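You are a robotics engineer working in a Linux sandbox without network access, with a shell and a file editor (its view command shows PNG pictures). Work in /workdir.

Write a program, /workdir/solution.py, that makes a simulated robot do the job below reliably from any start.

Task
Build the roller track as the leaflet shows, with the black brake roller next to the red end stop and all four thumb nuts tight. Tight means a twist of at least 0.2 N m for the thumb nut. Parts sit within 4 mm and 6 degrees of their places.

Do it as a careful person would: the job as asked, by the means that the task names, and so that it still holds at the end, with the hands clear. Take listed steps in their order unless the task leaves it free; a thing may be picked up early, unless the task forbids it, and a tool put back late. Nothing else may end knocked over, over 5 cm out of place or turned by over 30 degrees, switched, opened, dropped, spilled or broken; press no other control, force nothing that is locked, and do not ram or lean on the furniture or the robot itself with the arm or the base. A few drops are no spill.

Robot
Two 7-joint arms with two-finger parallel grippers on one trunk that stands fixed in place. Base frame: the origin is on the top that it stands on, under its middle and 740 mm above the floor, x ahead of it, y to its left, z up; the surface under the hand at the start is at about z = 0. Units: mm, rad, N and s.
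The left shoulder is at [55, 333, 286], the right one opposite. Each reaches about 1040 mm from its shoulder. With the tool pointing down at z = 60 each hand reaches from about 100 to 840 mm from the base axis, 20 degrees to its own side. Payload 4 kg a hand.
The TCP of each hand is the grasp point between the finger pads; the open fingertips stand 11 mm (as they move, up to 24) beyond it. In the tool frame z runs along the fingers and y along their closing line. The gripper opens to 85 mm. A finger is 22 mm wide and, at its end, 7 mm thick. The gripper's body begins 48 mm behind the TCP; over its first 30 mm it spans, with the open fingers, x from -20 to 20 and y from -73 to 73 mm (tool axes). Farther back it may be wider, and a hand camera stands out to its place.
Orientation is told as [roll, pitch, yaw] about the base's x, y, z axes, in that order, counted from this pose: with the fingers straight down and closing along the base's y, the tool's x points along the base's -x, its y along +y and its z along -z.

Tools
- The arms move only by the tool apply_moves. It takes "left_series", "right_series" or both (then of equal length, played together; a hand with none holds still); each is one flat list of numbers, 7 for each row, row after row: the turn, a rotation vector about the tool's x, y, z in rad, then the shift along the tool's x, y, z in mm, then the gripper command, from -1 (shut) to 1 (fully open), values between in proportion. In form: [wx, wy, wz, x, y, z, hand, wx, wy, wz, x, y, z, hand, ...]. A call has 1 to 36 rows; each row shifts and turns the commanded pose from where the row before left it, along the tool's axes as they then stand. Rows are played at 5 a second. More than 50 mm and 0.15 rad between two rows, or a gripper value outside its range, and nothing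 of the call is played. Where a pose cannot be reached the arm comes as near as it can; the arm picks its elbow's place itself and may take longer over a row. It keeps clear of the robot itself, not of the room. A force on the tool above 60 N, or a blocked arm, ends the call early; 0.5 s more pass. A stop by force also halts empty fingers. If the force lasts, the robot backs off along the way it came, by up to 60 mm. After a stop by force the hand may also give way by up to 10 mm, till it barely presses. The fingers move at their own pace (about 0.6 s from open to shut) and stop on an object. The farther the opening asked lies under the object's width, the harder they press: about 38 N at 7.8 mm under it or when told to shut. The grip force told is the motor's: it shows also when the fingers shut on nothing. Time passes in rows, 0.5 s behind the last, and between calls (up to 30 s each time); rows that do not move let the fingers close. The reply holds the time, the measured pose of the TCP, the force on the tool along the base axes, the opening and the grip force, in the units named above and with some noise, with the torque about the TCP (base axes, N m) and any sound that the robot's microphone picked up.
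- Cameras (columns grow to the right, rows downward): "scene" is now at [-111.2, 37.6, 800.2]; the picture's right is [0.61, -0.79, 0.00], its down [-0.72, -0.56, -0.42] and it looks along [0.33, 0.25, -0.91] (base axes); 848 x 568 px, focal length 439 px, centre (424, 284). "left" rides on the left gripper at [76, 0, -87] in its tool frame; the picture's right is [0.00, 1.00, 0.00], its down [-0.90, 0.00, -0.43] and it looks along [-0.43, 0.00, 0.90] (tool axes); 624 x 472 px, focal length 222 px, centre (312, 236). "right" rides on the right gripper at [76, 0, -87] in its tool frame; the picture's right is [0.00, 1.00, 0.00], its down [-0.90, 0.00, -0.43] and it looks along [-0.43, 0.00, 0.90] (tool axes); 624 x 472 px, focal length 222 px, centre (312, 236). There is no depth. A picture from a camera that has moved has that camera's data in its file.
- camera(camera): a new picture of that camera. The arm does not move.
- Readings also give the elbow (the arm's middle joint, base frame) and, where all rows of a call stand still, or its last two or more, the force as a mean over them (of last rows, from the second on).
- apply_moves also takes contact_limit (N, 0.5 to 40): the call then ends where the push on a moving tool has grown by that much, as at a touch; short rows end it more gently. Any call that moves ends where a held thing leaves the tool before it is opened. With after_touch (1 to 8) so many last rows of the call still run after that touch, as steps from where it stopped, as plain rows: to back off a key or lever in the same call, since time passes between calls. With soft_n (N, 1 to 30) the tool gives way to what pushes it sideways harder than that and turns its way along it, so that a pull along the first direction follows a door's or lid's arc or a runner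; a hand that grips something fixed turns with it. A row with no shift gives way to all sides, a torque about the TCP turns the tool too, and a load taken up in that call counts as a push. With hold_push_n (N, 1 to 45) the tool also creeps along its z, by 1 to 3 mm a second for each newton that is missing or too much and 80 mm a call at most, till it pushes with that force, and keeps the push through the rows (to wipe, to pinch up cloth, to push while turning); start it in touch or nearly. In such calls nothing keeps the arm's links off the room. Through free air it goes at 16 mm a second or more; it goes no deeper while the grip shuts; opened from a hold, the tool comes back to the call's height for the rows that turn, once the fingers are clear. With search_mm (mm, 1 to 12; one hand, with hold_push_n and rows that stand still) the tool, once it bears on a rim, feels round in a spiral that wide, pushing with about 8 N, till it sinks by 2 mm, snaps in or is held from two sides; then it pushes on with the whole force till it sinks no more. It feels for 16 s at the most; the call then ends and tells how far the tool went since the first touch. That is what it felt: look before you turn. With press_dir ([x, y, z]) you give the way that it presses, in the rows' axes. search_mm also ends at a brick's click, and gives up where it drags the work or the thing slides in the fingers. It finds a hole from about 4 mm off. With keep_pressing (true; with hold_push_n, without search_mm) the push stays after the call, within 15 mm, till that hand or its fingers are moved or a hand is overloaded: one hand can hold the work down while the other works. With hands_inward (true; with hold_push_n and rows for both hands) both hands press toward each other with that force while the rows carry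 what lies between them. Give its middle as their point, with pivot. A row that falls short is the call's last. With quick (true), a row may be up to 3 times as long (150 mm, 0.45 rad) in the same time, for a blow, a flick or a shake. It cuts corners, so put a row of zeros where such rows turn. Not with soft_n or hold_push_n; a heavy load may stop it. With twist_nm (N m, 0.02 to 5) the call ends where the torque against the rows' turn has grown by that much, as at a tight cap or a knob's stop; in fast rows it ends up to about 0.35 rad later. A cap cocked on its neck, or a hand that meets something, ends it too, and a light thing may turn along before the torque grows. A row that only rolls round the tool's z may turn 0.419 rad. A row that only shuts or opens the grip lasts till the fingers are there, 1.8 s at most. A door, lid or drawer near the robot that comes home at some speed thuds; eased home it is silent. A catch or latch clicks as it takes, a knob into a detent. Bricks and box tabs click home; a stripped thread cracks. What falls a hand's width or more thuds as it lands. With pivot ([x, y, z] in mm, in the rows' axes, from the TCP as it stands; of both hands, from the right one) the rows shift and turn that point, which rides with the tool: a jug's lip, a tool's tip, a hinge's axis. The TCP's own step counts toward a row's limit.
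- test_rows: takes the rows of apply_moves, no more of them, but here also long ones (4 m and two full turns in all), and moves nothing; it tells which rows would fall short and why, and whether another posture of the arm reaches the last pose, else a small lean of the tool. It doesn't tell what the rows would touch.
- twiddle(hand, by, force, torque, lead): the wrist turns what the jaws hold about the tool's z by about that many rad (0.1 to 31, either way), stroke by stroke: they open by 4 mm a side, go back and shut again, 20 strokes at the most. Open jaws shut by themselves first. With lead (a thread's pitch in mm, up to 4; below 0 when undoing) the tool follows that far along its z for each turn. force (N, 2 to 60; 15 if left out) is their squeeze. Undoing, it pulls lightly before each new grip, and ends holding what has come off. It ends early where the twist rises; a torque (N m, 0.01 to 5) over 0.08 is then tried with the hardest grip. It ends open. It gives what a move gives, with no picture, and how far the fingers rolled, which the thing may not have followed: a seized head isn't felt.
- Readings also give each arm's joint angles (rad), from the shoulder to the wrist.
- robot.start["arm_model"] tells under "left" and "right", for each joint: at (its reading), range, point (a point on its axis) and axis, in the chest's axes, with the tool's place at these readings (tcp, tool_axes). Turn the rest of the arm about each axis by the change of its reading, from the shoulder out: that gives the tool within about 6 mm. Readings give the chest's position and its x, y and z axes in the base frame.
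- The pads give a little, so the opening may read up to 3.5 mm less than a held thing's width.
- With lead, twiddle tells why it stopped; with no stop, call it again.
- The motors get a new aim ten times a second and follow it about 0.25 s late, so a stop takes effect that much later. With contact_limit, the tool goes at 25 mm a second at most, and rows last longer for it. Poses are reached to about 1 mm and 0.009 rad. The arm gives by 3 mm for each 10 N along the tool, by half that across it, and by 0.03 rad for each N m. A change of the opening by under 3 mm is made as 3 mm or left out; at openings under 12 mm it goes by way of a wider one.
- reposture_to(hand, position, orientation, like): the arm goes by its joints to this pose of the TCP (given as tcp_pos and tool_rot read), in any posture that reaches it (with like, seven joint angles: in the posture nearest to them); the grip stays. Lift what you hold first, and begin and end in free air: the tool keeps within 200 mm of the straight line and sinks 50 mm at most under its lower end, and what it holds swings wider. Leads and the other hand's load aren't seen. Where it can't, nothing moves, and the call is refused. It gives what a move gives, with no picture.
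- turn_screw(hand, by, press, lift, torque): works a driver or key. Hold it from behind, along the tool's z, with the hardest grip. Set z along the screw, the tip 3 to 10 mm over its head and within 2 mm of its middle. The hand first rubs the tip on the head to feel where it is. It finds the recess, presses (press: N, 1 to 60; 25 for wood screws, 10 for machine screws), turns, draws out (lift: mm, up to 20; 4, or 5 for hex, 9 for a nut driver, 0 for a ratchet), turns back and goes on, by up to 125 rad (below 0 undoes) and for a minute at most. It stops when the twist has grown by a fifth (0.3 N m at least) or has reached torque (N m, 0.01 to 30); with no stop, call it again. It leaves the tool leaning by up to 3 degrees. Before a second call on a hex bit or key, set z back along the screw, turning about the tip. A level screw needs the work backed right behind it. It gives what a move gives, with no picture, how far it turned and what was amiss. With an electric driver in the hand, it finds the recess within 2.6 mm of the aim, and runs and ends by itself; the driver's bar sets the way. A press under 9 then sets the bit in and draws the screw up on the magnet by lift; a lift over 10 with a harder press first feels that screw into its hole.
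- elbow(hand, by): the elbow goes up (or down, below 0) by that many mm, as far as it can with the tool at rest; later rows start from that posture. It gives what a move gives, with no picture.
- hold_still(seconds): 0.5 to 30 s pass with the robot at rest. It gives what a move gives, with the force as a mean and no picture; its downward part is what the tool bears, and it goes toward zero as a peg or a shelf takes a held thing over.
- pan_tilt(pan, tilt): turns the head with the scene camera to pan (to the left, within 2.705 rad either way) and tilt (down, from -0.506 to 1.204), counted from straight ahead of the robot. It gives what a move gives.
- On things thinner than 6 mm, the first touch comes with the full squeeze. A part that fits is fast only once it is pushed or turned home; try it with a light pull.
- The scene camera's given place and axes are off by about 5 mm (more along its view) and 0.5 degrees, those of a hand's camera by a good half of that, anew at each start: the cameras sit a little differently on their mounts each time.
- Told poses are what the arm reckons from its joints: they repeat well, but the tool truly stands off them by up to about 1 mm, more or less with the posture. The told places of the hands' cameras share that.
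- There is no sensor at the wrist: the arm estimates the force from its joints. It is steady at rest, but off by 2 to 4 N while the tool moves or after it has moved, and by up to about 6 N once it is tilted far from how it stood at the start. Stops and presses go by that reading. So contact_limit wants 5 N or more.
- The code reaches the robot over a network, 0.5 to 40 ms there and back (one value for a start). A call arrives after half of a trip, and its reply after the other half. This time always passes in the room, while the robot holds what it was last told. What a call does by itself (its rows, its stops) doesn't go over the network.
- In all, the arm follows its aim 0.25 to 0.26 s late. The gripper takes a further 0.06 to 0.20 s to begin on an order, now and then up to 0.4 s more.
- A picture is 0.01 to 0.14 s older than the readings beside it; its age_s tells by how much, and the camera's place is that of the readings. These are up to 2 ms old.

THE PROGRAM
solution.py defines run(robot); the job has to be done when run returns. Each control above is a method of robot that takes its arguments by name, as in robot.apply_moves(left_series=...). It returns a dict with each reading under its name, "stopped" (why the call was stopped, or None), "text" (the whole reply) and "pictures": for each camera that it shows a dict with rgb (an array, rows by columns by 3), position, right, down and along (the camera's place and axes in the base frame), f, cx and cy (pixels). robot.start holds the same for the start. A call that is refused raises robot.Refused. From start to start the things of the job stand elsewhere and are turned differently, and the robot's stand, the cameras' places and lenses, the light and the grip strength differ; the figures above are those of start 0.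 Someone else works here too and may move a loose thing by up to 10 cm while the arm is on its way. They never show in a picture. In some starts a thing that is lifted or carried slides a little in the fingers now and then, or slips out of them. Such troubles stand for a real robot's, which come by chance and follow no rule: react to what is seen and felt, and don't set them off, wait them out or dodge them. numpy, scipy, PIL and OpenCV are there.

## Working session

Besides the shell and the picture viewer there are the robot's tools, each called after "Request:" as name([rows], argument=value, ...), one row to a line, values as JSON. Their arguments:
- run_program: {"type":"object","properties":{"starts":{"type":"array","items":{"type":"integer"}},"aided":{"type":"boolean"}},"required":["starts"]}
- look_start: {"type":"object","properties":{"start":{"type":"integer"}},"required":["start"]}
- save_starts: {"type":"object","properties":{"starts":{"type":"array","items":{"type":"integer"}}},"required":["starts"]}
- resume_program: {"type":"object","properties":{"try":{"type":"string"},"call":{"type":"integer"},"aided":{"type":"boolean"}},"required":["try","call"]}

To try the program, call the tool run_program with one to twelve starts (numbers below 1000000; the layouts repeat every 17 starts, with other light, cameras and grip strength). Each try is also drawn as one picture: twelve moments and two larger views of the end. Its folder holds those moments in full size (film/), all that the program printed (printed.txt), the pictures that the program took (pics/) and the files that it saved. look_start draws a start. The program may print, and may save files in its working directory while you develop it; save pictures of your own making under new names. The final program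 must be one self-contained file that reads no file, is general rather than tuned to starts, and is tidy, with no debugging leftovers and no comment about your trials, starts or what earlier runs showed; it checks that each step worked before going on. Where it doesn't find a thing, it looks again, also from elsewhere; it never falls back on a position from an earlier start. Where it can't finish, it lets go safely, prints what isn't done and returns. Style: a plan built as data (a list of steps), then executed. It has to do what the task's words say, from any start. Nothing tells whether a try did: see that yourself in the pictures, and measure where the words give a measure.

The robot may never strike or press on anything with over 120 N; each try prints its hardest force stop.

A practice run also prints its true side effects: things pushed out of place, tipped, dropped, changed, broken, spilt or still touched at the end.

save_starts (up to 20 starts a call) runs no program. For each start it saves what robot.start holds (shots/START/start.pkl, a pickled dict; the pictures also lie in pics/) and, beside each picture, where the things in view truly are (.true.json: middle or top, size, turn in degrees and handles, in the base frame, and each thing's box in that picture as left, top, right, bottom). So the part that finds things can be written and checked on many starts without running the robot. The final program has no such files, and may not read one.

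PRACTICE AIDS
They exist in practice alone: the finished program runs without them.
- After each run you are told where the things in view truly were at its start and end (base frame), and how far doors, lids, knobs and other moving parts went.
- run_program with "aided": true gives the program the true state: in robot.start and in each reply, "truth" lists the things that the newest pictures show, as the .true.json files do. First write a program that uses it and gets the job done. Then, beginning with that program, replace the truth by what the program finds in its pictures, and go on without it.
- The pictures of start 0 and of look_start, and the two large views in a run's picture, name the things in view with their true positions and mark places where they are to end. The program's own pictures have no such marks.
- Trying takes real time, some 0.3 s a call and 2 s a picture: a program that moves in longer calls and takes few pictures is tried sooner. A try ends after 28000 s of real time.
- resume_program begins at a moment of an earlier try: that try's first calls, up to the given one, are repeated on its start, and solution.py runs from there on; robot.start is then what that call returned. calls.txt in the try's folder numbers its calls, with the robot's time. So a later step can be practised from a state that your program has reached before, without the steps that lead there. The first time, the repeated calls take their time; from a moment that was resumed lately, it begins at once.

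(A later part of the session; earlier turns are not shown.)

```bash
cd /workdir; cat src/60_job.py
```

```text
# ---------------------------------------------------------------- the plan

@dataclass(frozen=True, eq=False)
class Step:
    action: str          # a method of Job
    text: str
    part: Part = None
    seat: tuple = None   # x, y, z and yaw of the part in the frame's axes


ACROSS = np.pi / 2
NUT_LOOSE, NUT_TIGHT = 62.0, 56.0    # heights of a nut's middle
PLAN = [
    Step("survey", "find the frame"),
    Step("calibrate", "measure the frame"),
    *[Step("fit", f"fit track roller {k + 1}", ROLLER, (SLOTS[k], 0, 30, ACROSS)) for k in range(4)],
    Step("fit", "fit the brake roller", BRAKE, (SLOTS[4], 0, 30, ACROSS)),
    Step("fit", "fit the end stop", STOP, (SLOTS[5], 0, 40, ACROSS)),
    *[Step("fit", f"fit guide rail {k + 1}", RAIL, (0, y, 56, 0)) for k, y in enumerate((STUD_Y, -STUD_Y))],
    *[Step(action, f"{action} thumb nut {k + 1}", NUT, (*stud, NUT_LOOSE, 0))
      for k, stud in enumerate(STUDS) for action in ("fit", "tighten")],
    Step("inspect", "check the track"),
]
ATTEMPTS = 6
CLEAR = 86.0         # fingertips and loads travel at this height or above
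STAND_OFF = flat_pose(0, 0, -70)    # of a hand from a part that the other one holds
THREAD = 2 * np.pi * (NUT_LOOSE - NUT_TIGHT)    # rad from a nut's first turn to its seat
OVERRUN = 3.0        # rad that the fingers turn beyond that; they slip once the nut is tight


@dataclass
class Piece:
    """A part as a picture shows it."""
    part: Part
    pose: np.ndarray
    quality: float

    def is_at(self, other):
        return overlap(self.part, self.pose, other)


@dataclass
class Move:
    """One way to take a part from where it lies to a goal."""
    cost: float
    arm: Arm
    part: Part
    lying: np.ndarray
    goal: np.ndarray
    grip: np.ndarray      # the tool in the part's axes
    relay: bool = False   # the goal is a spot on the table, on the way to the seat
    sweep: bool = False   # the shut fingers push the part to the goal
    taking: np.ndarray = None    # in the part's axes, the other hand's tool that takes it over at the goal


def above(tool, width):
    """The pose over a grip from which the hand looks and travels."""
    return raised(tool, max(35.0, CLEAR + finger_tip(width) - tool[2, 3]))


def lifted(part, placed):
    """The part at the height at which it is carried."""
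    return raised(placed, max(25.0, CLEAR + part.half[2] - placed[2, 3]))


def levelled(placed):
    return flat_pose(*placed[:3, 3], heading(placed))


def is_in_seat(part, placed, seat):
    """Whether both ends of the part are at those of its seat. The next wrong places lie well beyond the limits."""
    along, across, under, over = {NUT: (4, 4, 9, 9), RAIL: (4.5, 6, 15, 5)}.get(part, (4.5, 4, 6, 6))
    ends = np.outer((-1, 1), [part.half[0] * (part is not NUT), 0, 0])
    found = apply(inverse(seat) @ placed, ends)
    off = found[found[:, 0].argsort()] - ends
    return ((off > [-along, -across, -under]) & (off < [along, across, over])).all()


class Job:
    """What is known of the table, and the actions that the plan names."""

    def __init__(self, robot):
        self.robot = robot
        readings = dict(robot.start)
        self.arms = [Arm(robot, name, readings) for name in HANDS]
        self.arm = None
        self.room = Room([arm.shoulder for arm in self.arms])
        self.views = deque(maxlen=7)
        self.frame = None
        self.fitted = {}    # step: pose of its part
        self.turned = defaultdict(float)    # seat: rad that its nut has been turned
        self.upset = set()  # kinds of parts that have given trouble, and may have fallen over
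        self.attempt = 0    # at the step under way
        self.move = None    # the one under way
        self.failed = []    # moves that ended in trouble

    # ------------------------------------------------------------ getting about

    def way(self, arm, goal):
        """Poses that rise to the travelling height and lead to a goal."""
        if arm.load is None:
            rise = CLEAR + finger_tip(arm.opening) - arm.aim[2, 3]
        else:
            part, hold = arm.load
            rise = CLEAR - apply(arm.aim @ hold, np.vstack(part.body))[:, 2].min()
        start = arm.polar_now()
        poses = between(arm.aim, raised(arm.aim, rise), 25) + [raised(arm.aim, rise)] if rise > 8 else []
        start[2] += rise * bool(poses)
        start[3] = np.clip(start[3], SPIN_MARGIN, 2 * np.pi - SPIN_MARGIN)    # a wrist near its end rolls back first
        poses += route(arm, self.room, self.frame, start, arm.polar(goal[None])[0]) + [goal]
        return [tool for a, b in zip([arm.aim] + poses, poses) for tool in between(a, b, 49, 0.148)]

    def travel(self, arm, goal):
        """Go to a pose. Where the robot is in its own way, step aside, unwind the arm and go on from there."""
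        arm.parked = False
        stopped = arm.play(self.way(arm, goal))
        if stopped == "out of reach":
            steps = np.array([pose(shift) @ arm.aim for shift in rod(60, 0, 25, 2)])
            arm.ease(steps[np.minimum(arm.leeway(steps), self.room.clearance(steps, arm.spheres) / 20).argmax()])
            if arm.is_wound_up:
                arm.unwind()
            arm.follow(self.way(arm, goal))
        elif stopped:
            raise Trouble(stopped)

    def park(self, arm):
        """Put a hand aside, high up on its own side."""
        if arm.parked:
            return
        now = arm.polar_now()
        spots = [(430, bearing, 330) for bearing in (1.0, 1.4, 1.9)] + [(350, bearing, 520) for bearing in (-0.5, -0.2)]
        places = np.array([[radius, arm.side * bearing, z, np.clip(now[3] + change, 1.2, 5.1), 0, 0]
                           for radius, bearing, z in spots for change in (-1, 0, 1)])
        tools = arm.from_polar(places)
        cost = row_count(now, places) + 30 * ramp(self.room.clearance(tools, arm.spheres), 80, 0)
        cost += 100 * (places[:, 2] > 500) + 30 * ramp(np.linalg.norm((tools - self.frame)[:, :2, 3], axis=1), 600, 300)
        for index, place in enumerate(places):
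            arc = np.linspace([place[0], now[1], *place[2:]], place, 12)
            cost[index] += 1000 * (self.room.to_wall(arm.from_polar(arc)[:, :3, 3]).min() < 95)
        self.travel(arm, tools[cost.argmin()])
        if arm.is_wound_up:
            with suppress(self.robot.Refused):
                arm.unwind()
            self.travel(arm, tools[cost.argmin()])
        arm.parked = True

    def other(self, arm):
        return self.arms[arm is self.arms[0]]

    def use(self, arm):
        self.arm = arm
        self.park(self.other(arm))

    def distance_cost(self, arm, tools):
        return row_count(arm.polar_now(), arm.polar(tools)) / 50 + 0.5 * (arm is not self.arm)

    def viewpoint(self, arm, points, height, spins):
        """The best pose to see the points from, with its cost."""
        centre = points.mean(0)
        spots = flat_pose(*centre[:2], height)[None] + np.zeros((81, 1, 1))
        spots[:, :3, 3] += grid(*[np.linspace(-280, 280, 9)] * 2, [0])
        spots[:, :3, :3] = TOOL_DOWN
        places = np.array([[*place[:3], spin, 0, lean] for place in arm.polar(spots)
                           for spin in spins for lean in (-0.35, 0, 0.25)])
        tools = arm.from_polar(places)
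        cost = effort(arm, self.room, tools, hand_spheres(85)) + 4 * (1 - arm.sees(tools, points))
        distance = np.linalg.norm(ride(tools, arm.mount[None, :3, 3])[:, 0] - centre, axis=1)
        cost += distance / min(150, 1.5 * np.abs(points - centre).max() + 1)
        return cost.min(), tools[cost.argmin()]

    # ------------------------------------------------------------ looking

    def keep(self, view):
        self.room.note(view)
        self.views.appendleft(view)
        return view

    def look_from_head(self):
        return self.keep(View(self.robot.camera(camera="scene")["pictures"]["scene"]))

    def look(self, arm, in_depth=False):
        """A picture from a hand; in depth, with a second one from beside it."""
        view, here = arm.look(), arm.aim
        sides = np.array([raised(here, 15) @ flat_pose(0, shift, 0) for shift in (110, -110, 70, -70)])
        costs = effort(arm, self.room, sides, arm.spheres) + [0, 0, 1, 1]
        if in_depth and np.isfinite(costs.min()):
            with suppress(Trouble):
                arm.line(sides[costs.argmin()])
                view.beside.append(arm.look())
            arm.line(here)
        return self.keep(view)

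    def look_at(self, centre, size=130, height=215):
        """Show a patch of the table to the hand that sees it best."""
        points = centre * [1, 1, 0] + grid(*[np.linspace(-size, size, 5)] * 2, [20])
        points = points[self.room.distance(points) > 0]
        options = []
        for arm in self.arms if len(points) else []:
            cost, tool = self.viewpoint(arm, points, height, np.linspace(0.8, 5.5, 6))
            options.append((cost + self.distance_cost(arm, tool[None])[0], arm, tool))
        cost, arm, tool = min(options, key=lambda option: option[0], default=(np.inf, None, None))
        if np.isinf(cost):
            return None
        self.use(arm)
        arm.opening = 85
        with suppress(Trouble):
            self.travel(arm, tool)
        return self.look(arm)

    def pictures(self, part):
        """The latest pictures of the table, then new ones from all around.

        A nut is hard to see in the shade between the ends of the bars, so at last these are swept out."""
        yield from list(self.views)
        yield self.look_from_head()
        back = flat_pose(*self.frame[:3, 3], heading(self.room.wall))
        for x, y in ((0, -380), (0, 380), (0, 0), (-200, -300), (-200, 300), (-200, 0), (200, -380),
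                     (200, 380), (0, -620), (0, 620), (170, 0)):
            view = self.look_at(apply(back, [x, y, 0]))
            if view is not None:
                yield view
        for x, y in product((-155, 155), (-48, 0, 48)) if part is NUT else ():
            move = self.choose([Piece(UPSIDE_DOWN, self.frame @ flat_pose(x, y, 13), 0)], None)
            if move is not None:
                yield self.sweep(move)

    def built(self, kinds=(*ROLLERS, STOP, RAIL, NUT)):
        """(solids, pose) of the parts on the frame."""
        return [(step.part.body, placed) for step, placed in self.fitted.items() if step.part in kinds]

    def on_frame(self, placed, half_length=0):
        points = apply(inverse(self.frame) @ placed, grid(np.linspace(-1, 1, 7) * half_length, [0], [0]))
        return (np.abs(points[:, :2]) < [BAR_END + 12, BAR_Y + 22]).all(1).any()

    def in_pocket(self, part, placed):
        """Whether it is a nut that lies low by the ends of the bars, where the fingers have little room."""
        x, y, z = np.abs(apply(inverse(self.frame), placed[:3, 3]))
        return NUT in (part, part.upright) and 130 < x < BAR_END + 32 and y < BAR_Y - 10 and z < 30

    def find(self, part, view):
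        """The loose parts of a kind that a picture shows, the surest first."""
        kinds = [part] + [kind for kind in FALLEN if kind.upright is part and part in self.upset]
        for kind in set(kinds) - set(view.found):
            view.found[kind] = [self.measure(kind, view, guess, score)
                                for score, guess in self.search(kind, view) if score > 0.4]
        taken = view.outdated + [placed for step, placed in self.fitted.items() if step.part is part]
        found, sure = [], 0.45 if self.attempt < 3 else 0.36    # a fallen part needs more evidence
        for piece in sorted(sum((view.found[kind] for kind in kinds), []), key=lambda piece: -piece.quality):
            if piece.quality > (sure if piece.part.upright else 0.3) and not any(map(piece.is_at, taken)):
                found.append(piece)
                taken.append(piece.pose)
        return found

    def search(self, part, view):
        """Likely places of a part on the mat, within reach of the frame."""
        eye = view.camera[:3, 3]
        window = TABLE if view.tool is None else Window(*eye[:2], *[np.clip(2 * eye[2], 380, 600)] * 2)
        allowed = TABLE.values(cv2.blur(self.room.bare, (41, 41)), window.points) > 0.15
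        allowed &= (self.room.distance(window.points) > 0) & window.inside(self.frame, 750, 420)
        if NUT in (part, part.upright):
            places = search_nuts(view) + (search_fallen_nuts(view, part.levels[0]) if part.tipped else [])
            on_studs = silhouette(view, self.built([NUT]))
            places = [(score, place) for score, place in places if not view.values(on_studs, place[None, :3, 3])[0]]
        else:
            places = search_part(view, part, window, allowed)
        return [(score, place) for score, place in places
                if window.values(allowed, place[:3, 3]) and np.linalg.norm(place[:2, 3] - eye[:2]) < 2 * eye[2]]

    def measure(self, part, view, guess, score):
        """Fit a part to a likely place, in each way in which it may lie there."""
        ways = [(part.levels[0], 0.0)]
        may_slope = view.beside or part in self.upset and part is not NUT
        if view.tool is not None and self.on_frame(guess, part.half[0]):
            ways += [(level, 0.0) for level in part.levels[1:]]
            if may_slope and part.half[0] > 20:
                ways += product((part.half[2] + 22, part.levels[1] + 10), np.array([-1, 1]) * 18 / part.half[0])
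        yaws = [0.0] if part.symmetry > 1 else np.arange(0, 2 * np.pi, np.pi / 4 if part.tipped else np.pi)
        pieces = []
        for (level, tilt), yaw in product(ways, yaws):
            start = flat_pose(*view.on_level(view.project(guess[:3, 3]), level), heading(guess) + yaw) @ pitched(tilt)
            depth, roll, rock = 5 if part in ROLLERS else 0.5, 0.001, 0.001
            if level != part.levels[0]:
                depth, rock = (5, 0.08) if may_slope else (2, 0.005)
                roll, rock = (0.3, 0.3) if part.tipped else (roll, rock)
            swing = 0.4 if part.tipped else 0.06
            placed, share = fit(view, part.model, start, [10, 6, depth, roll, rock, swing], (10, 6, 3, 2))
            if (part.upright or part) in (STOP, RAIL) and share > 0.3:
                placed, share = fit(view, part.model, slid(view, part, placed, 75), [4, 2, depth, 0.001, rock, 0.01])
            share *= ramp(filling(view, part, placed), 0.55, 0.8) * (0.6 + 0.4 * score)
            pieces.append(Piece(part, placed, share * (0.92 if part.upright else 1)))
        return max(pieces, key=lambda piece: piece.quality)

    def frame_in(self, view, hidden):
        """The frame's pose as this picture shows it."""
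        placed, share = fit(view, frame_model, self.frame, [1.2, 1.2, 0.6, 0.001, 0.001, 0.003], (5, 3, 2), hidden)
        return levelled(placed) if share > 0.3 and apart(placed, self.frame) < 4 else self.frame

    def seat_in(self, view, step, hidden):
        """A step's seat as this picture shows it."""
        if step.part is not NUT:
< truncated lines 301-534 >
...p, tilt in product((0, -8, 8), (0, -6), (0, -0.15, 0.15))]
        for guess in guesses:
            placed, other = fit(view, part.model, guess, [4, 0.4, 3, 0.003, 0.05, 0.003], (10, 6, 3, 2))
            if other > share + 0.12 or np.linalg.norm((guess - expected)[:3, 3]) > 8 and other > share + 0.02:
                best, share = placed, other
        if share < 0.3:
            raise Trouble(f"the {part.name} is not in the fingers as it should be")
        arm.load = part, inverse(view.tool) @ best

    def insert(self, step, move):
        """Carry the part over its seat, measure both in one picture, and set it in."""
        arm, part = move.arm, step.part
        turned = inverse(self.frame @ flat_pose(*step.seat)) @ move.goal
        outward = self.frame[:3, 1] * np.sign(step.seat[1]) * (part is RAIL)
        back = {NUT: 22, RAIL: 40}.get(part, 0)    # so the stud shows, and the other rail is not behind a rail's end
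        hover = pose(-24 * outward) @ lifted(part, move.goal) @ flat_pose(back, 0, 0)
        lead = (STUD_TOP if part in (RAIL, NUT) else BAR_TOP) + part.half[2] + 7 - step.seat[2]
        ends = np.outer((-1, 1), [{RAIL: STUD_X, NUT: 0}.get(part, BAR_Y), 0, 0]) - UP * part.half[2]
        for _ in range(3):
            if self.on_frame(arm.tool) and arm.is_caught():
                return
            self.travel(arm, hover @ inverse(arm.load[1]))
            view = arm.look()
            self.measure_load(arm, view)
            hold = arm.load[1]
            seat = self.seat_in(view, step, [(part.body, view.tool @ hold)]) @ turned @ inverse(hold)
            if np.isinf(effort(arm, self.room, seat[None], hand_spheres(part.opening))[0]):
                break
            arm.settle(raised(seat, lead), 0.6, apply(hold, ends))
            met_rim = arm.sink(seat[2, 3])
            if part is RAIL and arm.tool[2, 3] < seat[2, 3] + 8:
                arm.jiggle()
            if not arm.holds(part):
                break
            if met_rim and part not in (RAIL, NUT):    # it may have tipped in the fingers, with one end on a bar
                self.measure_load(arm, arm.look())
                if not is_in_seat(part, arm.tool @ arm.load[1], seat @ hold):
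                    continue
            if arm.tool[2, 3] < seat[2, 3] + (3.5 if part in (RAIL, NUT) else 7) and apart(arm.tool, seat) < 4:
                return
        if not (arm.holds(part) and self.on_frame(arm.tool) and arm.is_caught()):
            raise Trouble(f"the {part.name} did not go into its seat")

    def hand_over(self, move):
        """Pass a fallen part to the other hand, which gets it upright, and lay it down again."""
        giver, taker, part = move.arm, self.other(move.arm), move.part
        self.travel(giver, move.goal @ inverse(giver.load[1]))
        self.measure_load(giver, giver.look())
        grip = giver.tool @ giver.load[1] @ move.taking
        taker.opening = part.upright.opening + 12
        self.travel(taker, grip @ STAND_OFF)
        if not taker.ease(grip):
            taker.grip(0)
        leaving = giver if taker.holds(part.upright) else taker
        taker.load = part.upright, inverse(move.taking) @ ON_SIDE
        leaving.load = None
        leaving.grip(part.opening if leaving is giver else part.upright.opening + 12)
        self.arm = self.other(leaving)
        leaving.line(leaving.aim @ STAND_OFF)
        self.recover()

    def sweep(self, move):
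        """Push a nut out of the frame with shut fingers, and look."""
        arm, start = move.arm, move.lying @ move.grip
        self.travel(arm, above(start, 0))
        arm.grip(0)
        arm.settle(raised(start, 62), 1.2)
        arm.lower(start[2, 3])
        arm.press(between(arm.aim, move.goal @ inverse(move.lying) @ arm.aim, 5.0))
        arm.line(raised(arm.aim, 65))
        return self.release(arm, move.part.opening)

    def set_down(self, arm, spot):
        """Lay the part on the table."""
        self.travel(arm, lifted(arm.load[0], spot) @ inverse(arm.load[1]))
        with suppress(Trouble):
            self.measure_load(arm, arm.look())
        arm.ease(raised(spot, -2) @ inverse(arm.load[1]))

    def release(self, arm, opening, in_depth=False):
        """Let go, rise and look at the place."""
        arm.load = None
        arm.grip(opening)
        arm.line(above(arm.aim, opening), 20)
        return self.look(arm, in_depth)

    def recover(self):
        """After trouble: empty the hand with care, and see how things stand."""
        arm = self.arm
        if arm is None or arm.parked:
            return
        with suppress(Trouble):
            self.use(arm)
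        if arm.load is not None and arm.holds(arm.load[0]):
            part, hold = arm.load
            placed = arm.aim @ hold
            yaws = heading(placed) + np.array([0, -0.8, 0.8, 1.6])
            spots = list(islice(self.free_spots(part, placed[:3, 3], yaws), 400))
            costs = [effort(arm, self.room, [spot, lifted(part, spot)] @ inverse(hold), arm.spheres).max()
                     + row_count(arm.polar_now(), arm.polar([spot] @ inverse(hold))[0]) / 30 for spot in spots]
            for index in np.argsort(costs)[:np.isfinite(costs).sum()][:15:5]:
                with suppress(Trouble, self.robot.Refused):
                    self.set_down(arm, spots[index])
                    break
            if arm.holds(part):
                arm.ease(raised(arm.aim, part.half[2] - (arm.aim @ hold)[2, 3] - 2))
        self.release(arm, max(arm.width + 7, 34))

    # ------------------------------------------------------------ the plan's actions

    def survey(self, _):
        """Find the frame, the wall and the leaflet."""
        if self.views:
            pan, tilt = self.robot.start["head pan, tilt"]
            self.robot.pan_tilt(pan=pan + 0.35 * (-1) ** len(self.views), tilt=min(tilt, 1.1))
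            self.look_from_head()
        else:
            for view in [arm.first_view for arm in self.arms] + [View(self.robot.start["pictures"]["scene"])]:
                self.keep(view)
        score, frame = search_frame(self.views)
        if score < 0.4:
            raise Trouble("the frame is not in view")
        self.room.find_wall(frame)
        self.frame = flat_pose(*frame[:3, 3], heading(self.room.wall) - ACROSS)
        behind = TABLE.inside(self.frame @ flat_pose(0, 195, 0), 400, 135)
        score, self.room.leaflet = search_leaflet(self.views, TABLE, behind, self.frame, heading(self.room.wall))
        if score < 0.45:
            raise Trouble("the leaflet is not in view")

    def calibrate(self, _):
        """Let each hand see the frame from several sides; that measures the frame and the hand's camera."""
        tops = apply(self.frame, np.vstack(FRAME_TOPS))
        views = {}
        for arm in reversed(self.arms):
            self.use(arm)
            if arm.is_wound_up:
                self.park(arm)
            arm.opening, arm.mount, views[arm] = 85, MOUNT, []
            for spin in sorted((0.9, 2.4, 3.9, 5.4), reverse=bool(arm.polar_now()[3] > np.pi)):
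                cost, tool = self.viewpoint(arm, tops, 150, (spin - 0.3, spin, spin + 0.3))
                if cost < 7:
                    self.travel(arm, tool)
                    views[arm].append(arm.look())
        frame, doubt = self.frame, 20.0
        for arm in sorted(self.arms, key=lambda arm: np.linalg.norm(arm.shoulder - frame[:3, 3])):
            shifts = (0, -9, 9, -18, 18) if doubt > 1 else (0,)    # one edge of a slot can pass for the other
            results = [calibrate(views[arm], frame @ flat_pose(shift, 0, 0), doubt) for shift in shifts]
            error, measured, share = max(results, key=lambda result: result[2])
            if share < 0.45:
                raise Trouble("the frame was not seen well")
            arm.mount = MOUNT @ error
            for view in views[arm]:
                view.camera = view.tool @ arm.mount
                del view.free
            frame, doubt = levelled(measured), 0.7
        views = sum(views.values(), [])
        self.frame = frame if stop_end_votes(views, frame) > 0 else frame @ flat_pose(0, 0, 0, np.pi)
        leaflet = self.room.leaflet
        window = Window(*leaflet[:2, 3], 300, 300, 2.5)
        score, place = search_leaflet(views, window, window.inside(leaflet, 40, 40), frame, heading(leaflet))
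        self.room.leaflet = place if score > 0.6 else leaflet
        for view in views:
            self.room.note(view)
        self.views.appendleft(views[-1])

    def fit(self, step):
        """Take a part to its seat, by way of a spot on the table if no hand reaches both."""
        part, goal = step.part, self.frame @ flat_pose(*step.seat)
        covered = self.attempt > 0 and part in (ROLLER, RAIL) and self.is_covered(step)
        for leg in range(6):
            move = self.approach(part, goal, part.half[0] if covered and leg == 0 else np.inf)
            if move.sweep:
                self.sweep(move)
                continue
            placed = self.seated(step, self.views[0]) if overlap(part, move.lying, goal) else None
            if placed is None:
                self.pick(move)
                if move.taking is not None:
                    self.hand_over(move)
                    continue
                if move.relay:
                    self.set_down(move.arm, move.goal)
                    self.release(move.arm, move.part.opening)
                    continue
                self.insert(step, move)
                self.release(move.arm, part.opening, part is RAIL)
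                placed = self.confirm(step, move.arm)
            if placed is not None:
                self.fitted[step] = placed
                return
            break
        raise Trouble(f"the {part.name} is not in its seat")

    def wrenches(self, stud):
        """For each hand and lean, the ranges of yaws in which it can turn a nut, each with its worth."""
        backs = grid((-7, 0, 7), np.array([-1, 1]) * (NUT.opening / 2 + 15), [finger_tip(NUT.opening) - 6])
        for arm, lean in product(self.arms, (0, -0.3, 0.3, -0.42, 0.42)):
            grip = NUT.grip(0, lean)
            room_for_elbow = self.room.to_wall(np.array([arm.shoulder, (arm.shoulder + stud) / 2])).min()
            half = np.clip((room_for_elbow - 140) / 130, 1.2, 2.4)
            yaws = np.arctan2(*(stud - arm.shoulder)[1::-1]) + np.pi + np.arange(-half, half + 0.01, 0.1)
            tools = np.array([flat_pose(*stud, yaw) @ grip for yaw in yaws])
            free = (arm.leeway(tools) > 0.05) & (self.room.clearance(tools, hand_spheres(NUT.opening)) > 12)
            x, y, _ = ride(inverse(self.frame) @ tools, backs).T
            past_stop = ((np.abs(x - SLOTS[5]) > STOP.half[1] + 3) | (np.abs(y) > STOP.half[0] + 3)).all(0)
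            worth = (0.3 if lean else 1) * (1.5 if arm is self.arm else 1)
            for usable, share in ((free & past_stop, 1), (free, 0.05)):    # open fingers can brush the end stop
                for low, high in stretches(yaws, usable):
                    if high - low > 0.55:
                        yield share * worth * (high - low), Wrench(arm, stud, lean, low, high)

    def tighten(self, step):
        """Run a nut down and on past its seat, until the pads slip and the wrist feels it resist."""
        stud = apply(self.frame, [*step.seat[:2], NUT_TIGHT + 0.5])
        _, wrench = max(self.wrenches(stud), key=lambda way: way[0], default=(0, None))
        if wrench is None:
            raise Trouble("no hand can turn this nut")
        arm = wrench.arm
        self.use(arm)
        arm.opening = NUT.opening
        over = above(wrench.tool(wrench.yaw), NUT.opening)
        if apart(arm.aim, over) > 8 or angle_between(arm.aim, over) > 0.1:
            self.travel(arm, over)
            self.look(arm)
        nut = self.confirm(step, arm)
        if nut is None:
            fitting = next(other for other in PLAN if other.seat == step.seat)
            self.fitted.pop(fitting, None)
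            self.turned[step.seat] = 0.0
            self.fit(fitting)
            raise Trouble("the nut had left its stud")
        wrench.put_on(nut)
        for _ in range(4):    # the thread may take only after some turns
            goal = max(THREAD + OVERRUN, self.turned[step.seat] + 2 * np.pi)
            while self.turned[step.seat] < goal:
                self.turned[step.seat] += wrench.turn(goal + 0.3 - self.turned[step.seat])
            tight = wrench.meets_resistance()
            if tight:
                break
        wrench.turn(1.5)    # a stop by twist eases back a little, so a plain stroke comes last
        self.release(arm, NUT.opening)
        if self.confirm(step, arm) is None or not tight:
            raise Trouble("the nut is not tight")

    def inspect(self, _):
        """See that all parts are still in their seats."""
        unseen = list(self.fitted)
        for target in (None, *unseen):
            if target is None:
                view = self.look_at(self.frame[:3, 3], 120, 190)
            elif target in unseen:
                view = self.look_at(self.fitted[target][:3, 3], 40, 150)
            else:
                continue
            unseen = [step for step in unseen if view is None or self.seated(step, view) is None]
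        if unseen:
            raise Trouble("not confirmed: " + ", ".join(step.text for step in unseen))

    def leave(self):
        for arm in sorted(self.arms, key=lambda arm: arm is not self.arm):
            with suppress(Trouble):
                self.park(arm)

    def carry_out(self, step):
        """Try a step several times. Returns whether it is done."""
        for attempt in range(1 if step.action == "inspect" else ATTEMPTS):
            self.attempt, self.move = attempt, None
            try:
                getattr(self, step.action)(step)
                return True
            except (Trouble, self.robot.Refused) as trouble:
                print(f"{step.text}: {trouble}")
                self.upset.add(step.part)
                self.failed += [self.move] if self.move else []
            with suppress(Trouble, self.robot.Refused):
                self.recover()
        return False


def overlap(part, a, b):
    """Whether two poses of a part can only be the same piece."""
    along, across = np.abs(apply(inverse(b), a[:3, 3])[:2])
    return along < 1.2 * part.half[0] and across < part.half[1] + 6


def stretches(values, chosen):
    """The first and the last value of each unbroken run of chosen ones."""
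    changes = np.flatnonzero(np.diff(np.concatenate([[0], chosen, [0]])))
    return zip(values[changes[::2]], values[changes[1::2] - 1])


def run(robot):
    job = Job(robot)
    left_to_do = list(PLAN)
    while left_to_do and job.carry_out(left_to_do[0]):
        left_to_do.pop(0)
    if job.frame is not None:
        job.leave()
    print("Not done: " + "; ".join(step.text for step in left_to_do) if left_to_do else "The track is built.")
```

```bash
cd /workdir; sed -n 296,540p src/60_job.py; cat t52.py
```

```text
        return levelled(placed) if share > 0.3 and apart(placed, self.frame) < 4 else self.frame

    def seat_in(self, view, step, hidden):
        """A step's seat as this picture shows it."""
        if step.part is not NUT:
            return self.frame_in(view, hidden + self.built()) @ flat_pose(*step.seat)
        guess = self.frame @ flat_pose(*step.seat[:2], 0)
        stud, share = fit(view, stud_model, guess, [1.2, 1.2, 0.2, 0, 0, 0], (4, 3, 2), hidden)
        return raised(stud if share > 0.4 and apart(stud, guess) < 3.5 else guess, step.seat[2])

    def seated(self, step, view):
        """The part's pose, if the picture shows it in its seat."""
        part = step.part
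        hidden = self.built({RAIL: (*ROLLERS, STOP, NUT), NUT: ()}.get(part, (RAIL,)))
        if part is NUT:
            seat = raised(self.frame @ flat_pose(*step.seat), -min(self.turned[step.seat], THREAD) / (2 * np.pi))
        else:
            seat = self.seat_in(view, step, [])
        rock = 0.04 if view.beside else 0.004
        placed, share = fit(view, part.model, seat, [1, 0.7, 2, 0.001, rock, 0.003], (4, 3, 2), hidden)
        rock = rock if part in (RAIL, NUT) else 0.04
        elsewhere, other = fit(view, part.model, seat, [3, 2, 3, 0.001, rock, 0.02], hidden=hidden)
        if other > share + (0.15 if part is RAIL else 0.05):
            placed, share = elsewhere, other
        shown = share > 0.4 and filling(view, part, placed, hidden) > 0.7
        return placed if shown and is_in_seat(part, placed, seat) else None

    def confirm(self, step, arm):
        """The part's pose, if it is in its seat. Where a hand's last picture leaves doubt, it looks again in depth."""
        placed = self.seated(step, self.views[0])
        return self.seated(step, self.look(arm, True)) if placed is None and not self.views[0].beside else placed

    def is_covered(self, step):
        """Look whether a part lies over a step's seat; no other may be brought there then."""
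        seat = self.frame @ flat_pose(*step.seat)
        view = self.look_at(seat[:3, 3], 90, 170)
        return view is not None and filling(view, step.part, seat, self.built()) > 0.25

    # ------------------------------------------------------------ choosing a grip

    def gap_to_track(self, points):
        """How far points are from the frame and the parts on it; below zero within or under them."""
        blocks = FRAME_BLOCKS + [apply(inverse(self.frame) @ placed, solid)
                                 for solids, placed in self.built() for solid in solids]
        lows, highs = np.array([[block.min(0) - 99 * UP, block.max(0)] for block in blocks]).swapaxes(0, 1)
        local = apply(inverse(self.frame), points)[..., None, :]
        return outside(*np.moveaxis(np.maximum(lows - local, local - highs), -1, 0)).min(-1)

    def crowding(self, part, lying, tools):
        """Cost of a hand that would come down on something beside the part."""
        half, tip = part.opening / 2, finger_tip(part.opening)
        pads = ride(tools, grid((-10, 0, 10), (-half - 7, -half - 3, half + 3, half + 7), [tip]))
        beside = (np.abs(apply(inverse(lying), pads))[..., :2] > np.add(part.half[:2], 6)).any(-1)
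        gap = np.minimum(self.gap_to_track(ride(tools, finger_points(part.opening))).min(1),
                         (self.gap_to_track(ride(tools, BODY[:, :3])) - BODY[:, 3]).min(1))
        return (beside & ~self.room.is_bare(pads)).mean(1) + 2 * ramp(gap, 3, -2) + ramp(gap, 0, -10)

    def moves(self, part, lying, goal, turns=None):
        """All ways to take a part to a goal or to one of its turns, the best first."""
        turns = part.turns if turns is None else turns
        moves = []
        for arm, (grip, awkward) in product(self.arms, part.grips):
            if not arm.sees_end(part, grip, 10):
                continue
            empty, loaded = hand_spheres(part.opening), loaded_spheres(part, inverse(grip))
            picks, puts = lying @ part.turns @ grip, goal @ turns @ grip
            costs = []
            for tools, placed, spheres in ((picks, lying, empty), (puts, goal, loaded)):
                high = raised(tools, lifted(part, placed)[2, 3] - placed[2, 3])
                costs.append(np.maximum(effort(arm, self.room, tools, empty), effort(arm, self.room, high, spheres)))
            costs[0] += self.distance_cost(arm, picks) + self.crowding(part, lying, picks)
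            for failed in self.failed:
                change = np.abs(inverse(failed.lying @ failed.grip) @ picks - np.eye(4))
                costs[0] += 0.7 * (failed.arm is arm) * (change[:, :3] < [0.15, 0.15, 0.15, 12]).all((1, 2))
            carry = row_count(arm.polar(picks)[:, None], arm.polar(puts)) / 40
            total = costs[0][:, None] + costs[1] + carry + awkward
            i, j = np.unravel_index(total.argmin(), total.shape)
            if np.isfinite(total[i, j]):
                moves.append(Move(total[i, j], arm, part, lying @ part.turns[i], goal @ turns[j], grip))
        return sorted(moves, key=lambda move: move.cost)

    def free_spots(self, part, near, yaws):
        """Places on the bare mat where a part can be laid down, the nearest first."""
        length, width, height = part.half
        footprint = grid(np.arange(-length - 30, length + 31, 6), np.arange(-width - 28, width + 29, 6), [0])
        centres = TABLE.points[::8, ::8].reshape(-1, 3)
        centres = centres[np.linalg.norm(centres - near * [1, 1, 0], axis=1).argsort()]
        for centre, yaw in product(centres[self.room.is_bare(centres)], yaws):
            spot = flat_pose(*centre[:2], height, yaw)
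            points = apply(spot, footprint)
            beside_frame = (np.abs(apply(inverse(self.frame), points))[:, :2] > [BAR_END + 5, BAR_Y + 20]).any(1)
            if beside_frame.all() and self.room.is_bare(points).all() and self.room.distance(points).min() > 30:
                yield spot

    def relays(self, part, lying, goal):
        """Ways to a spot on the table from which the part can go on to the goal."""
        yaws = [0.0] if part is NUT else [heading(lying), heading(goal), heading(goal) + ACROSS]
        middle = np.mean([arm.shoulder for arm in self.arms], 0) + [300, 0, 0]
        moves = []
        for spot in islice(self.free_spots(part, middle, yaws), 0, 90, 3):
            there, onward = self.moves(part, lying, spot), self.moves(part, spot, goal)
            if there and onward:
                moves.append(replace(there[0], cost=there[0].cost + onward[0].cost + 1, relay=True))
        return sorted(moves, key=lambda move: move.cost)

    def exchanges(self, part, lying, _):
        """Ways to take a fallen part to where the other hand can take it by its top."""
        moves = []
        for x, z, yaw, swing in product((270, 330, 390), (140, 200, 280), (0, np.pi), (0, -0.4, 0.4)):
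            meeting = flat_pose(x, 0, z, yaw + swing) @ nudge([0, 0, 0, -np.pi / 4, 0, 0])
            for move in self.moves(part, lying, meeting):
                far_end = flat_pose(0, 0, 0, np.pi * (move.grip[0, 3] < 0))
                taking = ON_SIDE @ far_end @ part.upright.grip(part.offsets[0], 0)
                cost = sum(effort(arm, self.room, meeting @ grip @ [np.eye(4), STAND_OFF], hand_spheres(part.opening))
                           for arm, grip in ((move.arm, move.grip), (self.other(move.arm), taking))).max()
                if move.arm.side * np.cos(yaw) > 0 and np.isfinite(cost):
                    moves.append(replace(move, cost=move.cost + 5 * cost, taking=taking))
        return moves

    def tiltings(self, part, lying, spot, tilt=1.25):
        """Ways to lay a fallen nut on a spot, turned toward upright by an angle. The leaning hand needs room."""
        goal = flat_pose(*spot[:2, 3], 12 if tilt else part.levels[0], heading(spot)) @ pitched(-tilt)
        for move in self.moves(part, lying, goal, turns=part.turns[:1]):
            overhang = self.room.overhang(move.lying @ move.grip) + self.room.overhang(goal @ move.grip)
            yield replace(move, cost=move.cost + 3 * overhang, relay=True)

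    def rightings(self, part, lying, _):
        """Ways to turn a fallen nut toward upright, or to take it to where that can be done."""
        moves = []
        for spot in islice(self.free_spots(part, lying[:3, 3], [0.0]), 0, 72, 12):
            for yaw, tilt in product(np.arange(0, 2 * np.pi, np.pi / 3), (1.25, 0)):
                there, onward = list(self.tiltings(part, lying, spot @ flat_pose(0, 0, 0, yaw), tilt)), 0.0
                if there and (part is UPSIDE_DOWN or not tilt):
                    then = ON_ITS_RIM if tilt else part
                    laid = flat_pose(*spot[:2, 3], then.levels[0], yaw)
                    onward = min((move.cost for move in self.tiltings(then, laid, laid)), default=np.inf)
                moves += [replace(move, cost=move.cost + onward / 2 + 3 * (not tilt)) for move in there]
        return [move for move in moves if np.isfinite(move.cost)]

    def sweeps(self, part, lying, _):
        """Ways to push a nut out from between the ends of the bars. The hand leans away from the nearer stud."""
        x, y, _ = apply(inverse(self.frame), lying[:3, 3])
        behind = max(x - 30, SLOTS[5] + 25) if x > 0 else min(x + 30, SLOTS[0] - 28)
        tips = self.frame @ nudge([behind, 0.8 * np.clip(y, -48, 48), 10, y / 130, 0, 0])
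        goal = pose(self.frame[:3, 0] * (np.sign(x) * (BAR_END + 30) - behind)) @ lying
        moves = []
        for arm, yaw in product(self.arms, (0, np.pi)):
            grip = inverse(lying) @ tips @ tool_pose(0, 0, finger_tip(0), yaw)
            tools = np.array([lying, goal, lifted(part, lying), lifted(part, goal)]) @ grip
            cost = 2 + effort(arm, self.room, tools, hand_spheres(30)).max() + self.distance_cost(arm, tools)[0]
            moves += [Move(cost, arm, part, lying, goal, grip, sweep=True)] * int(np.isfinite(cost))
        return moves

    def choose(self, pieces, goal):
        """The best move that the robot can make with any of the pieces. What lies on the frame comes first."""
        for usual in (self.moves, self.relays):
            moves = []
            for piece in pieces:
                part = piece.part
                kinds = [self.rightings if part.tipped else self.exchanges if part.upright else usual]
                if self.in_pocket(part, piece.pose):
                    kinds = [self.sweeps] + kinds * (part is NUT)
                bonus = 3 * piece.quality + 5 * self.on_frame(piece.pose, part.half[0])
                moves += [replace(move, cost=move.cost - bonus)
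                          for ways in kinds for move in ways(part, piece.pose, goal)]
            for move in sorted(moves, key=lambda move: move.cost)[:30]:
                self.use(move.arm)
                pick, put = (lifted(move.part, placed) @ move.grip for placed in (move.lying, move.goal))
                if move.arm.can_pass([pick, move.lying @ move.grip, pick, put, move.goal @ move.grip]) and (
                        move.taking is None or self.other(move.arm).can_pass([move.goal @ move.taking], later=True)):
                    self.move = move
                    return move
        return None

    # ------------------------------------------------------------ handling parts

    def approach(self, part, goal, within):
        """Bring a hand over a part that lies within a distance of its goal, and measure the part from there."""
        pictures, fresh = self.pictures(part), None
        for _ in range(40):
            view = fresh or next(pictures, None)
            if view is None:
                break
            pieces = [piece for piece in self.find(part, view) if apart(piece.pose, goal) < within]
            if view is fresh:
                pieces = [piece for piece in pieces if piece.is_at(move.lying)] or pieces
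            move = self.choose(pieces, goal)
            if move is None:
                fresh = None
                continue
            arm, kind = move.arm, move.part
            over = above(move.lying @ move.grip, kind.opening)
            for older in self.views:
                older.outdated.append(move.lying)
            measured = view is fresh and apart(view.tool, over) < 25 and angle_between(view.tool, over) < 0.3
            arm.opening = kind.opening
            if arm.parked or not measured:
                self.travel(arm, over)
            if measured:
                return move
            fresh = self.look(arm, part in self.upset or self.on_frame(move.lying, kind.half[0]))
        raise Trouble(f"no {part.name} found within reach")

    def sidestep(self, part, lying):
        """How far the fingers keep off a roller's middle, to pass a close neighbour."""
        if part not in ROLLERS:
            return 0.0
        pieces = [piece for kind in ROLLERS for piece in self.find(kind, self.views[0])]
        others = [apply(inverse(lying), piece.pose[:3, 3]) for piece in pieces]
        return -1.6 * np.sign(sum(np.sign(y) for x, y, _ in others if abs(x) < 60 and 20 < abs(y) < 41))

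    def pick(self, move):
        """Grip a part, and see where along it the fingers have closed."""
        arm, part = move.arm, move.part
        grip = move.lying @ flat_pose(0, self.sidestep(part, move.lying), 0) @ move.grip
        arm.settle(raised(grip, part.half[2] - part.tip_level + 12), 0.9 if part in ROLLERS else 1.8)
        arm.reach_down(grip[2, 3])
        arm.grip(0)
        if not arm.holds(part):
            raise Trouble(f"the fingers did not get the {part.name}")
        along, _, up = apply(move.grip @ inverse(arm.tool), move.lying[:3, 3])
        arm.load = part, inverse(move.grip) @ flat_pose(along, 0, up)
        if part.tipped:    # down here its outline is lost in the hand's shadow
            return
        self.measure_load(arm, arm.look(), [1.5, 0.4, 0.3, 0.002, 0.004, 0.003], min(part.half[0], 110))
        if apart(arm.tool @ arm.load[1], move.lying) > 15 or not arm.sees_end(part, inverse(arm.load[1]), 4):
            self.release(arm, part.opening)
            raise Trouble(f"the {part.name} no longer lies where it was seen")

    @staticmethod
    def measure_load(arm, view, spread=(1.0, 0.4, 1.5, 0.003, 0.02, 0.003), reach=45):
        """Update how the part sits in the fingers. A large slide or turn needs clear evidence."""
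        part, hold = arm.load
        expected = view.tool @ hold
        best, share = fit(view, part.model, expected, spread, (5, 3, 2, 2))
        guesses = [] if NUT in (part, part.upright) else [slid(view, part, expected, reach)]
        if share < part.well_seen:
            guesses += [expected @ nudge([slide, 0, drop, 0, tilt, 0])
                        for slide, drop, tilt in product((0, -8, 8), (0, -6), (0, -0.15, 0.15))]
        for guess in guesses:
            placed, other = fit(view, part.model, guess, [4, 0.4, 3, 0.003, 0.05, 0.003], (10, 6, 3, 2))
            if other > share + 0.12 or np.linalg.norm((guess - expected)[:3, 3]) > 8 and other > share + 0.02:
                best, share = placed, other
        if share < 0.3:
            raise Trouble(f"the {part.name} is not in the fingers as it should be")
# rail hover: clearance, leeway, and where the held end's background lies, for all rail moves of the mock
import sys
exec(open('mock.py').read().split('for n in map')[0])
for n in list(range(17))+list(range(2000,2034)):
    r=Mock(n);J=Job(r);r.job=J;J.survey(None);o=[]
    rails=[flat_pose(*x['centre'],np.radians(x['yaw'])) for x in LAY[n%17]['things'] if x['name']==RAIL.name]
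    for st in PLAN[8:10]:
        goal=J.frame@flat_pose(*st.seat);res=[]
        for l in rails:
            for m in J.moves(RAIL,l,goal)[:3]:
                outward=J.frame[:3,1]*np.sign(st.seat[1]);row=[]
                for back in(0,40):
                    h=pose(-24*outward)@lifted(RAIL,m.goal)@flat_pose(back,0,0);t=h@m.grip
                    eye=(t@MOUNT)[:3,3];e=apply(h,[-165,0,-8]);g=eye+(e-eye)*eye[2]/(eye[2]-e[2])
                    row+=[J.room.clearance(t[None],loaded_spheres(RAIL,inverse(m.grip)))[0],m.arm.leeway(t[None])[0],abs(apply(inverse(J.frame),g)[0])]
                res.append(row)
        res=np.array(res);o.append(f'gap {res[:,0].min():.0f}->{res[:,3].min():.0f} lee {res[:,1].min():.2f}->{res[:,4].min():.2f} bg {res[:,2].max():.0f}->{res[:,5].max():.0f}')
    print(n,' | '.join(o))
```

```bash
cd /workdir; ls src; grep -n "^def \|^class \|    def " src/4*.py src/5*.py; grep -n -A22 "^def effort" src/*.py
```

```text
10_base.py
15_shapes.py
20_view.py
30_search.py
40_fit.py
45_room.py
50_arm.py
60_job.py
src/40_fit.py:3:def hulls_of(view, solids, placed, camera=None):
src/40_fit.py:13:def silhouette(view, things, grow=0):
src/40_fit.py:22:def outline(view, solids, placed, clear, spacing=3.0):
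src/40_fit.py:50:class Edges:
src/40_fit.py:53:    def __init__(self, view, solids, placed, colour, reach, hidden=None):
src/40_fit.py:82:    def misfit(self, placed, camera=None):
src/40_fit.py:85:    def hits(self, placed, camera=None):
src/40_fit.py:89:def solve(misfit, spread, start, scale, worth=150):
src/40_fit.py:102:def fit(view, model, guess, spread, reaches=(8, 5, 3, 2), hidden=()):
src/40_fit.py:119:def slid(view, part, placed, reach):
src/40_fit.py:124:    def score(moved):
src/40_fit.py:135:def filling(view, part, placed, hidden=()):
src/40_fit.py:147:def stop_end_votes(views, frame):
src/40_fit.py:160:def calibrate(views, frame, doubt):
src/40_fit.py:167:    def cameras(x):
src/40_fit.py:170:    def misfit(x):
src/45_room.py:6:def outside(*gaps):
src/45_room.py:11:class Room:
src/45_room.py:14:    def __init__(self, shoulders):
src/45_room.py:19:    def note(self, view):
src/45_room.py:28:    def find_wall(self, frame):
src/45_room.py:37:    def to_wall(self, points):
src/45_room.py:40:    def distance(self, points):
src/45_room.py:49:    def clearance(self, tools, spheres):
src/45_room.py:53:    def is_bare(self, points):
src/45_room.py:56:    def overhang(self, tool):
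src/50_arm.py:6:def between(a, b, step=40.0, angle=0.13):
src/50_arm.py:14:def row_count(a, b):
src/50_arm.py:21:def polar_line(a, b, density=1.0):
src/50_arm.py:25:class Arm:
src/50_arm.py:28:    def __init__(self, robot, name, readings):
src/50_arm.py:38:    def reading(self, key):
src/50_arm.py:42:    def tool(self):
src/50_arm.py:47:    def width(self):
src/50_arm.py:51:    def spheres(self):
src/50_arm.py:57:    def is_wound_up(self):
src/50_arm.py:62:    def holds(self, part):
src/50_arm.py:65:    def series(self, poses, start, openings=None):
src/50_arm.py:73:    def play(self, poses, openings=None, **options):
src/50_arm.py:89:    def follow(self, poses):
src/50_arm.py:95:    def line(self, goal, step=30.0):
src/50_arm.py:98:    def ease(self, goal):
src/50_arm.py:102:    def lower(self, z):
src/50_arm.py:105:    def is_caught(self):
src/50_arm.py:109:    def sink(self, z):
src/50_arm.py:118:    def press(self, poses, **options):
src/50_arm.py:121:    def jiggle(self):
src/50_arm.py:126:    def reach_down(self, z):
src/50_arm.py:135:    def grip(self, opening):
src/50_arm.py:139:    def settle(self, goal, near, points=((-20, 0, 20), (20, 0, 20))):
src/50_arm.py:151:    def look(self):
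src/50_arm.py:155:    def sees(self, tools, points):
src/50_arm.py:161:    def sees_end(self, part, grip, margin):
src/50_arm.py:166:    def polar(self, tools):
src/50_arm.py:172:    def polar_now(self):
src/50_arm.py:178:    def from_polar(self, places):
src/50_arm.py:188:    def unwind(self):
src/50_arm.py:198:    def leeway(self, tools):
src/50_arm.py:210:    def can_pass(self, poses, later=False):
src/50_arm.py:221:class Wrench:
src/50_arm.py:224:    def __init__(self, arm, centre, lean, low, high):
src/50_arm.py:229:    def tool(self, yaw):
src/50_arm.py:232:    def roll(self, start, end, fast=True):
src/50_arm.py:236:    def put_on(self, nut):
src/50_arm.py:242:    def take_hold(self, angle):
src/50_arm.py:259:    def turn(self, angle):
src/50_arm.py:266:    def meets_resistance(self):
src/50_arm.py:282:def loaded_spheres(part, hold):
src/50_arm.py:287:def effort(arm, room, tools, spheres):
src/50_arm.py:295:def over_frame(arm, frame, places):
src/50_arm.py:306:def route(arm, room, frame, start, goal):
src/50_arm.py:314:    def allowed(places, margin):
src/50_arm.py:287:def effort(arm, room, tools, spheres):
src/50_arm.py-288-    """Cost of each pose: zero where it is easy, infinite where it is out of reach or touches something tall."""
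src/50_arm.py-289-    leeway, gap = arm.leeway(tools), room.clearance(tools, spheres)
src/50_arm.py-290-    gap[(ride(tools, BODY[:, :3])[..., 2] - BODY[:, 3]).min(1) < 12] = 0    # it would come too near the table
src/50_arm.py-291-    cost = ramp(leeway, 1, 0) ** 2 + 2 * ramp(gap, 40, 0) ** 2
src/50_arm.py-292-    return np.where((leeway > 0) & (gap > 4), cost, np.inf)
src/50_arm.py-293-
src/50_arm.py-294-
src/50_arm.py-295-def over_frame(arm, frame, places):
src/50_arm.py-296-    """For each pair of polar places, the share of the way between them that leads over the frame or close by it."""
src/50_arm.py-297-    over = 0.0
src/50_arm.py-298-    for share in np.linspace(0.05, 0.95, 10):
src/50_arm.py-299-        radius, bearing = np.moveaxis(places[:, None, :2] * (1 - share) + places[:, :2] * share, -1, 0)
src/50_arm.py-300-        points = arm.shoulder + radius[..., None] * np.stack([np.cos(bearing), np.sin(bearing), 0 * bearing], -1)
src/50_arm.py-301-        x, y, _ = np.moveaxis(np.abs(apply(inverse(frame), points)), -1, 0)
src/50_arm.py-302-        over += ramp(outside(x - BAR_END, y - BAR_Y - 10), 70, 10) / 10
src/50_arm.py-303-    return over
src/50_arm.py-304-
src/50_arm.py-305-
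src/50_arm.py-306-def route(arm, room, frame, start, goal):
src/50_arm.py-307-    """Poses along a short, low way between two polar places that keeps clear of everything tall.
src/50_arm.py-308-
src/50_arm.py-309-    A nut goes round the frame where it can: it would be hard to get out from between the rollers."""
```

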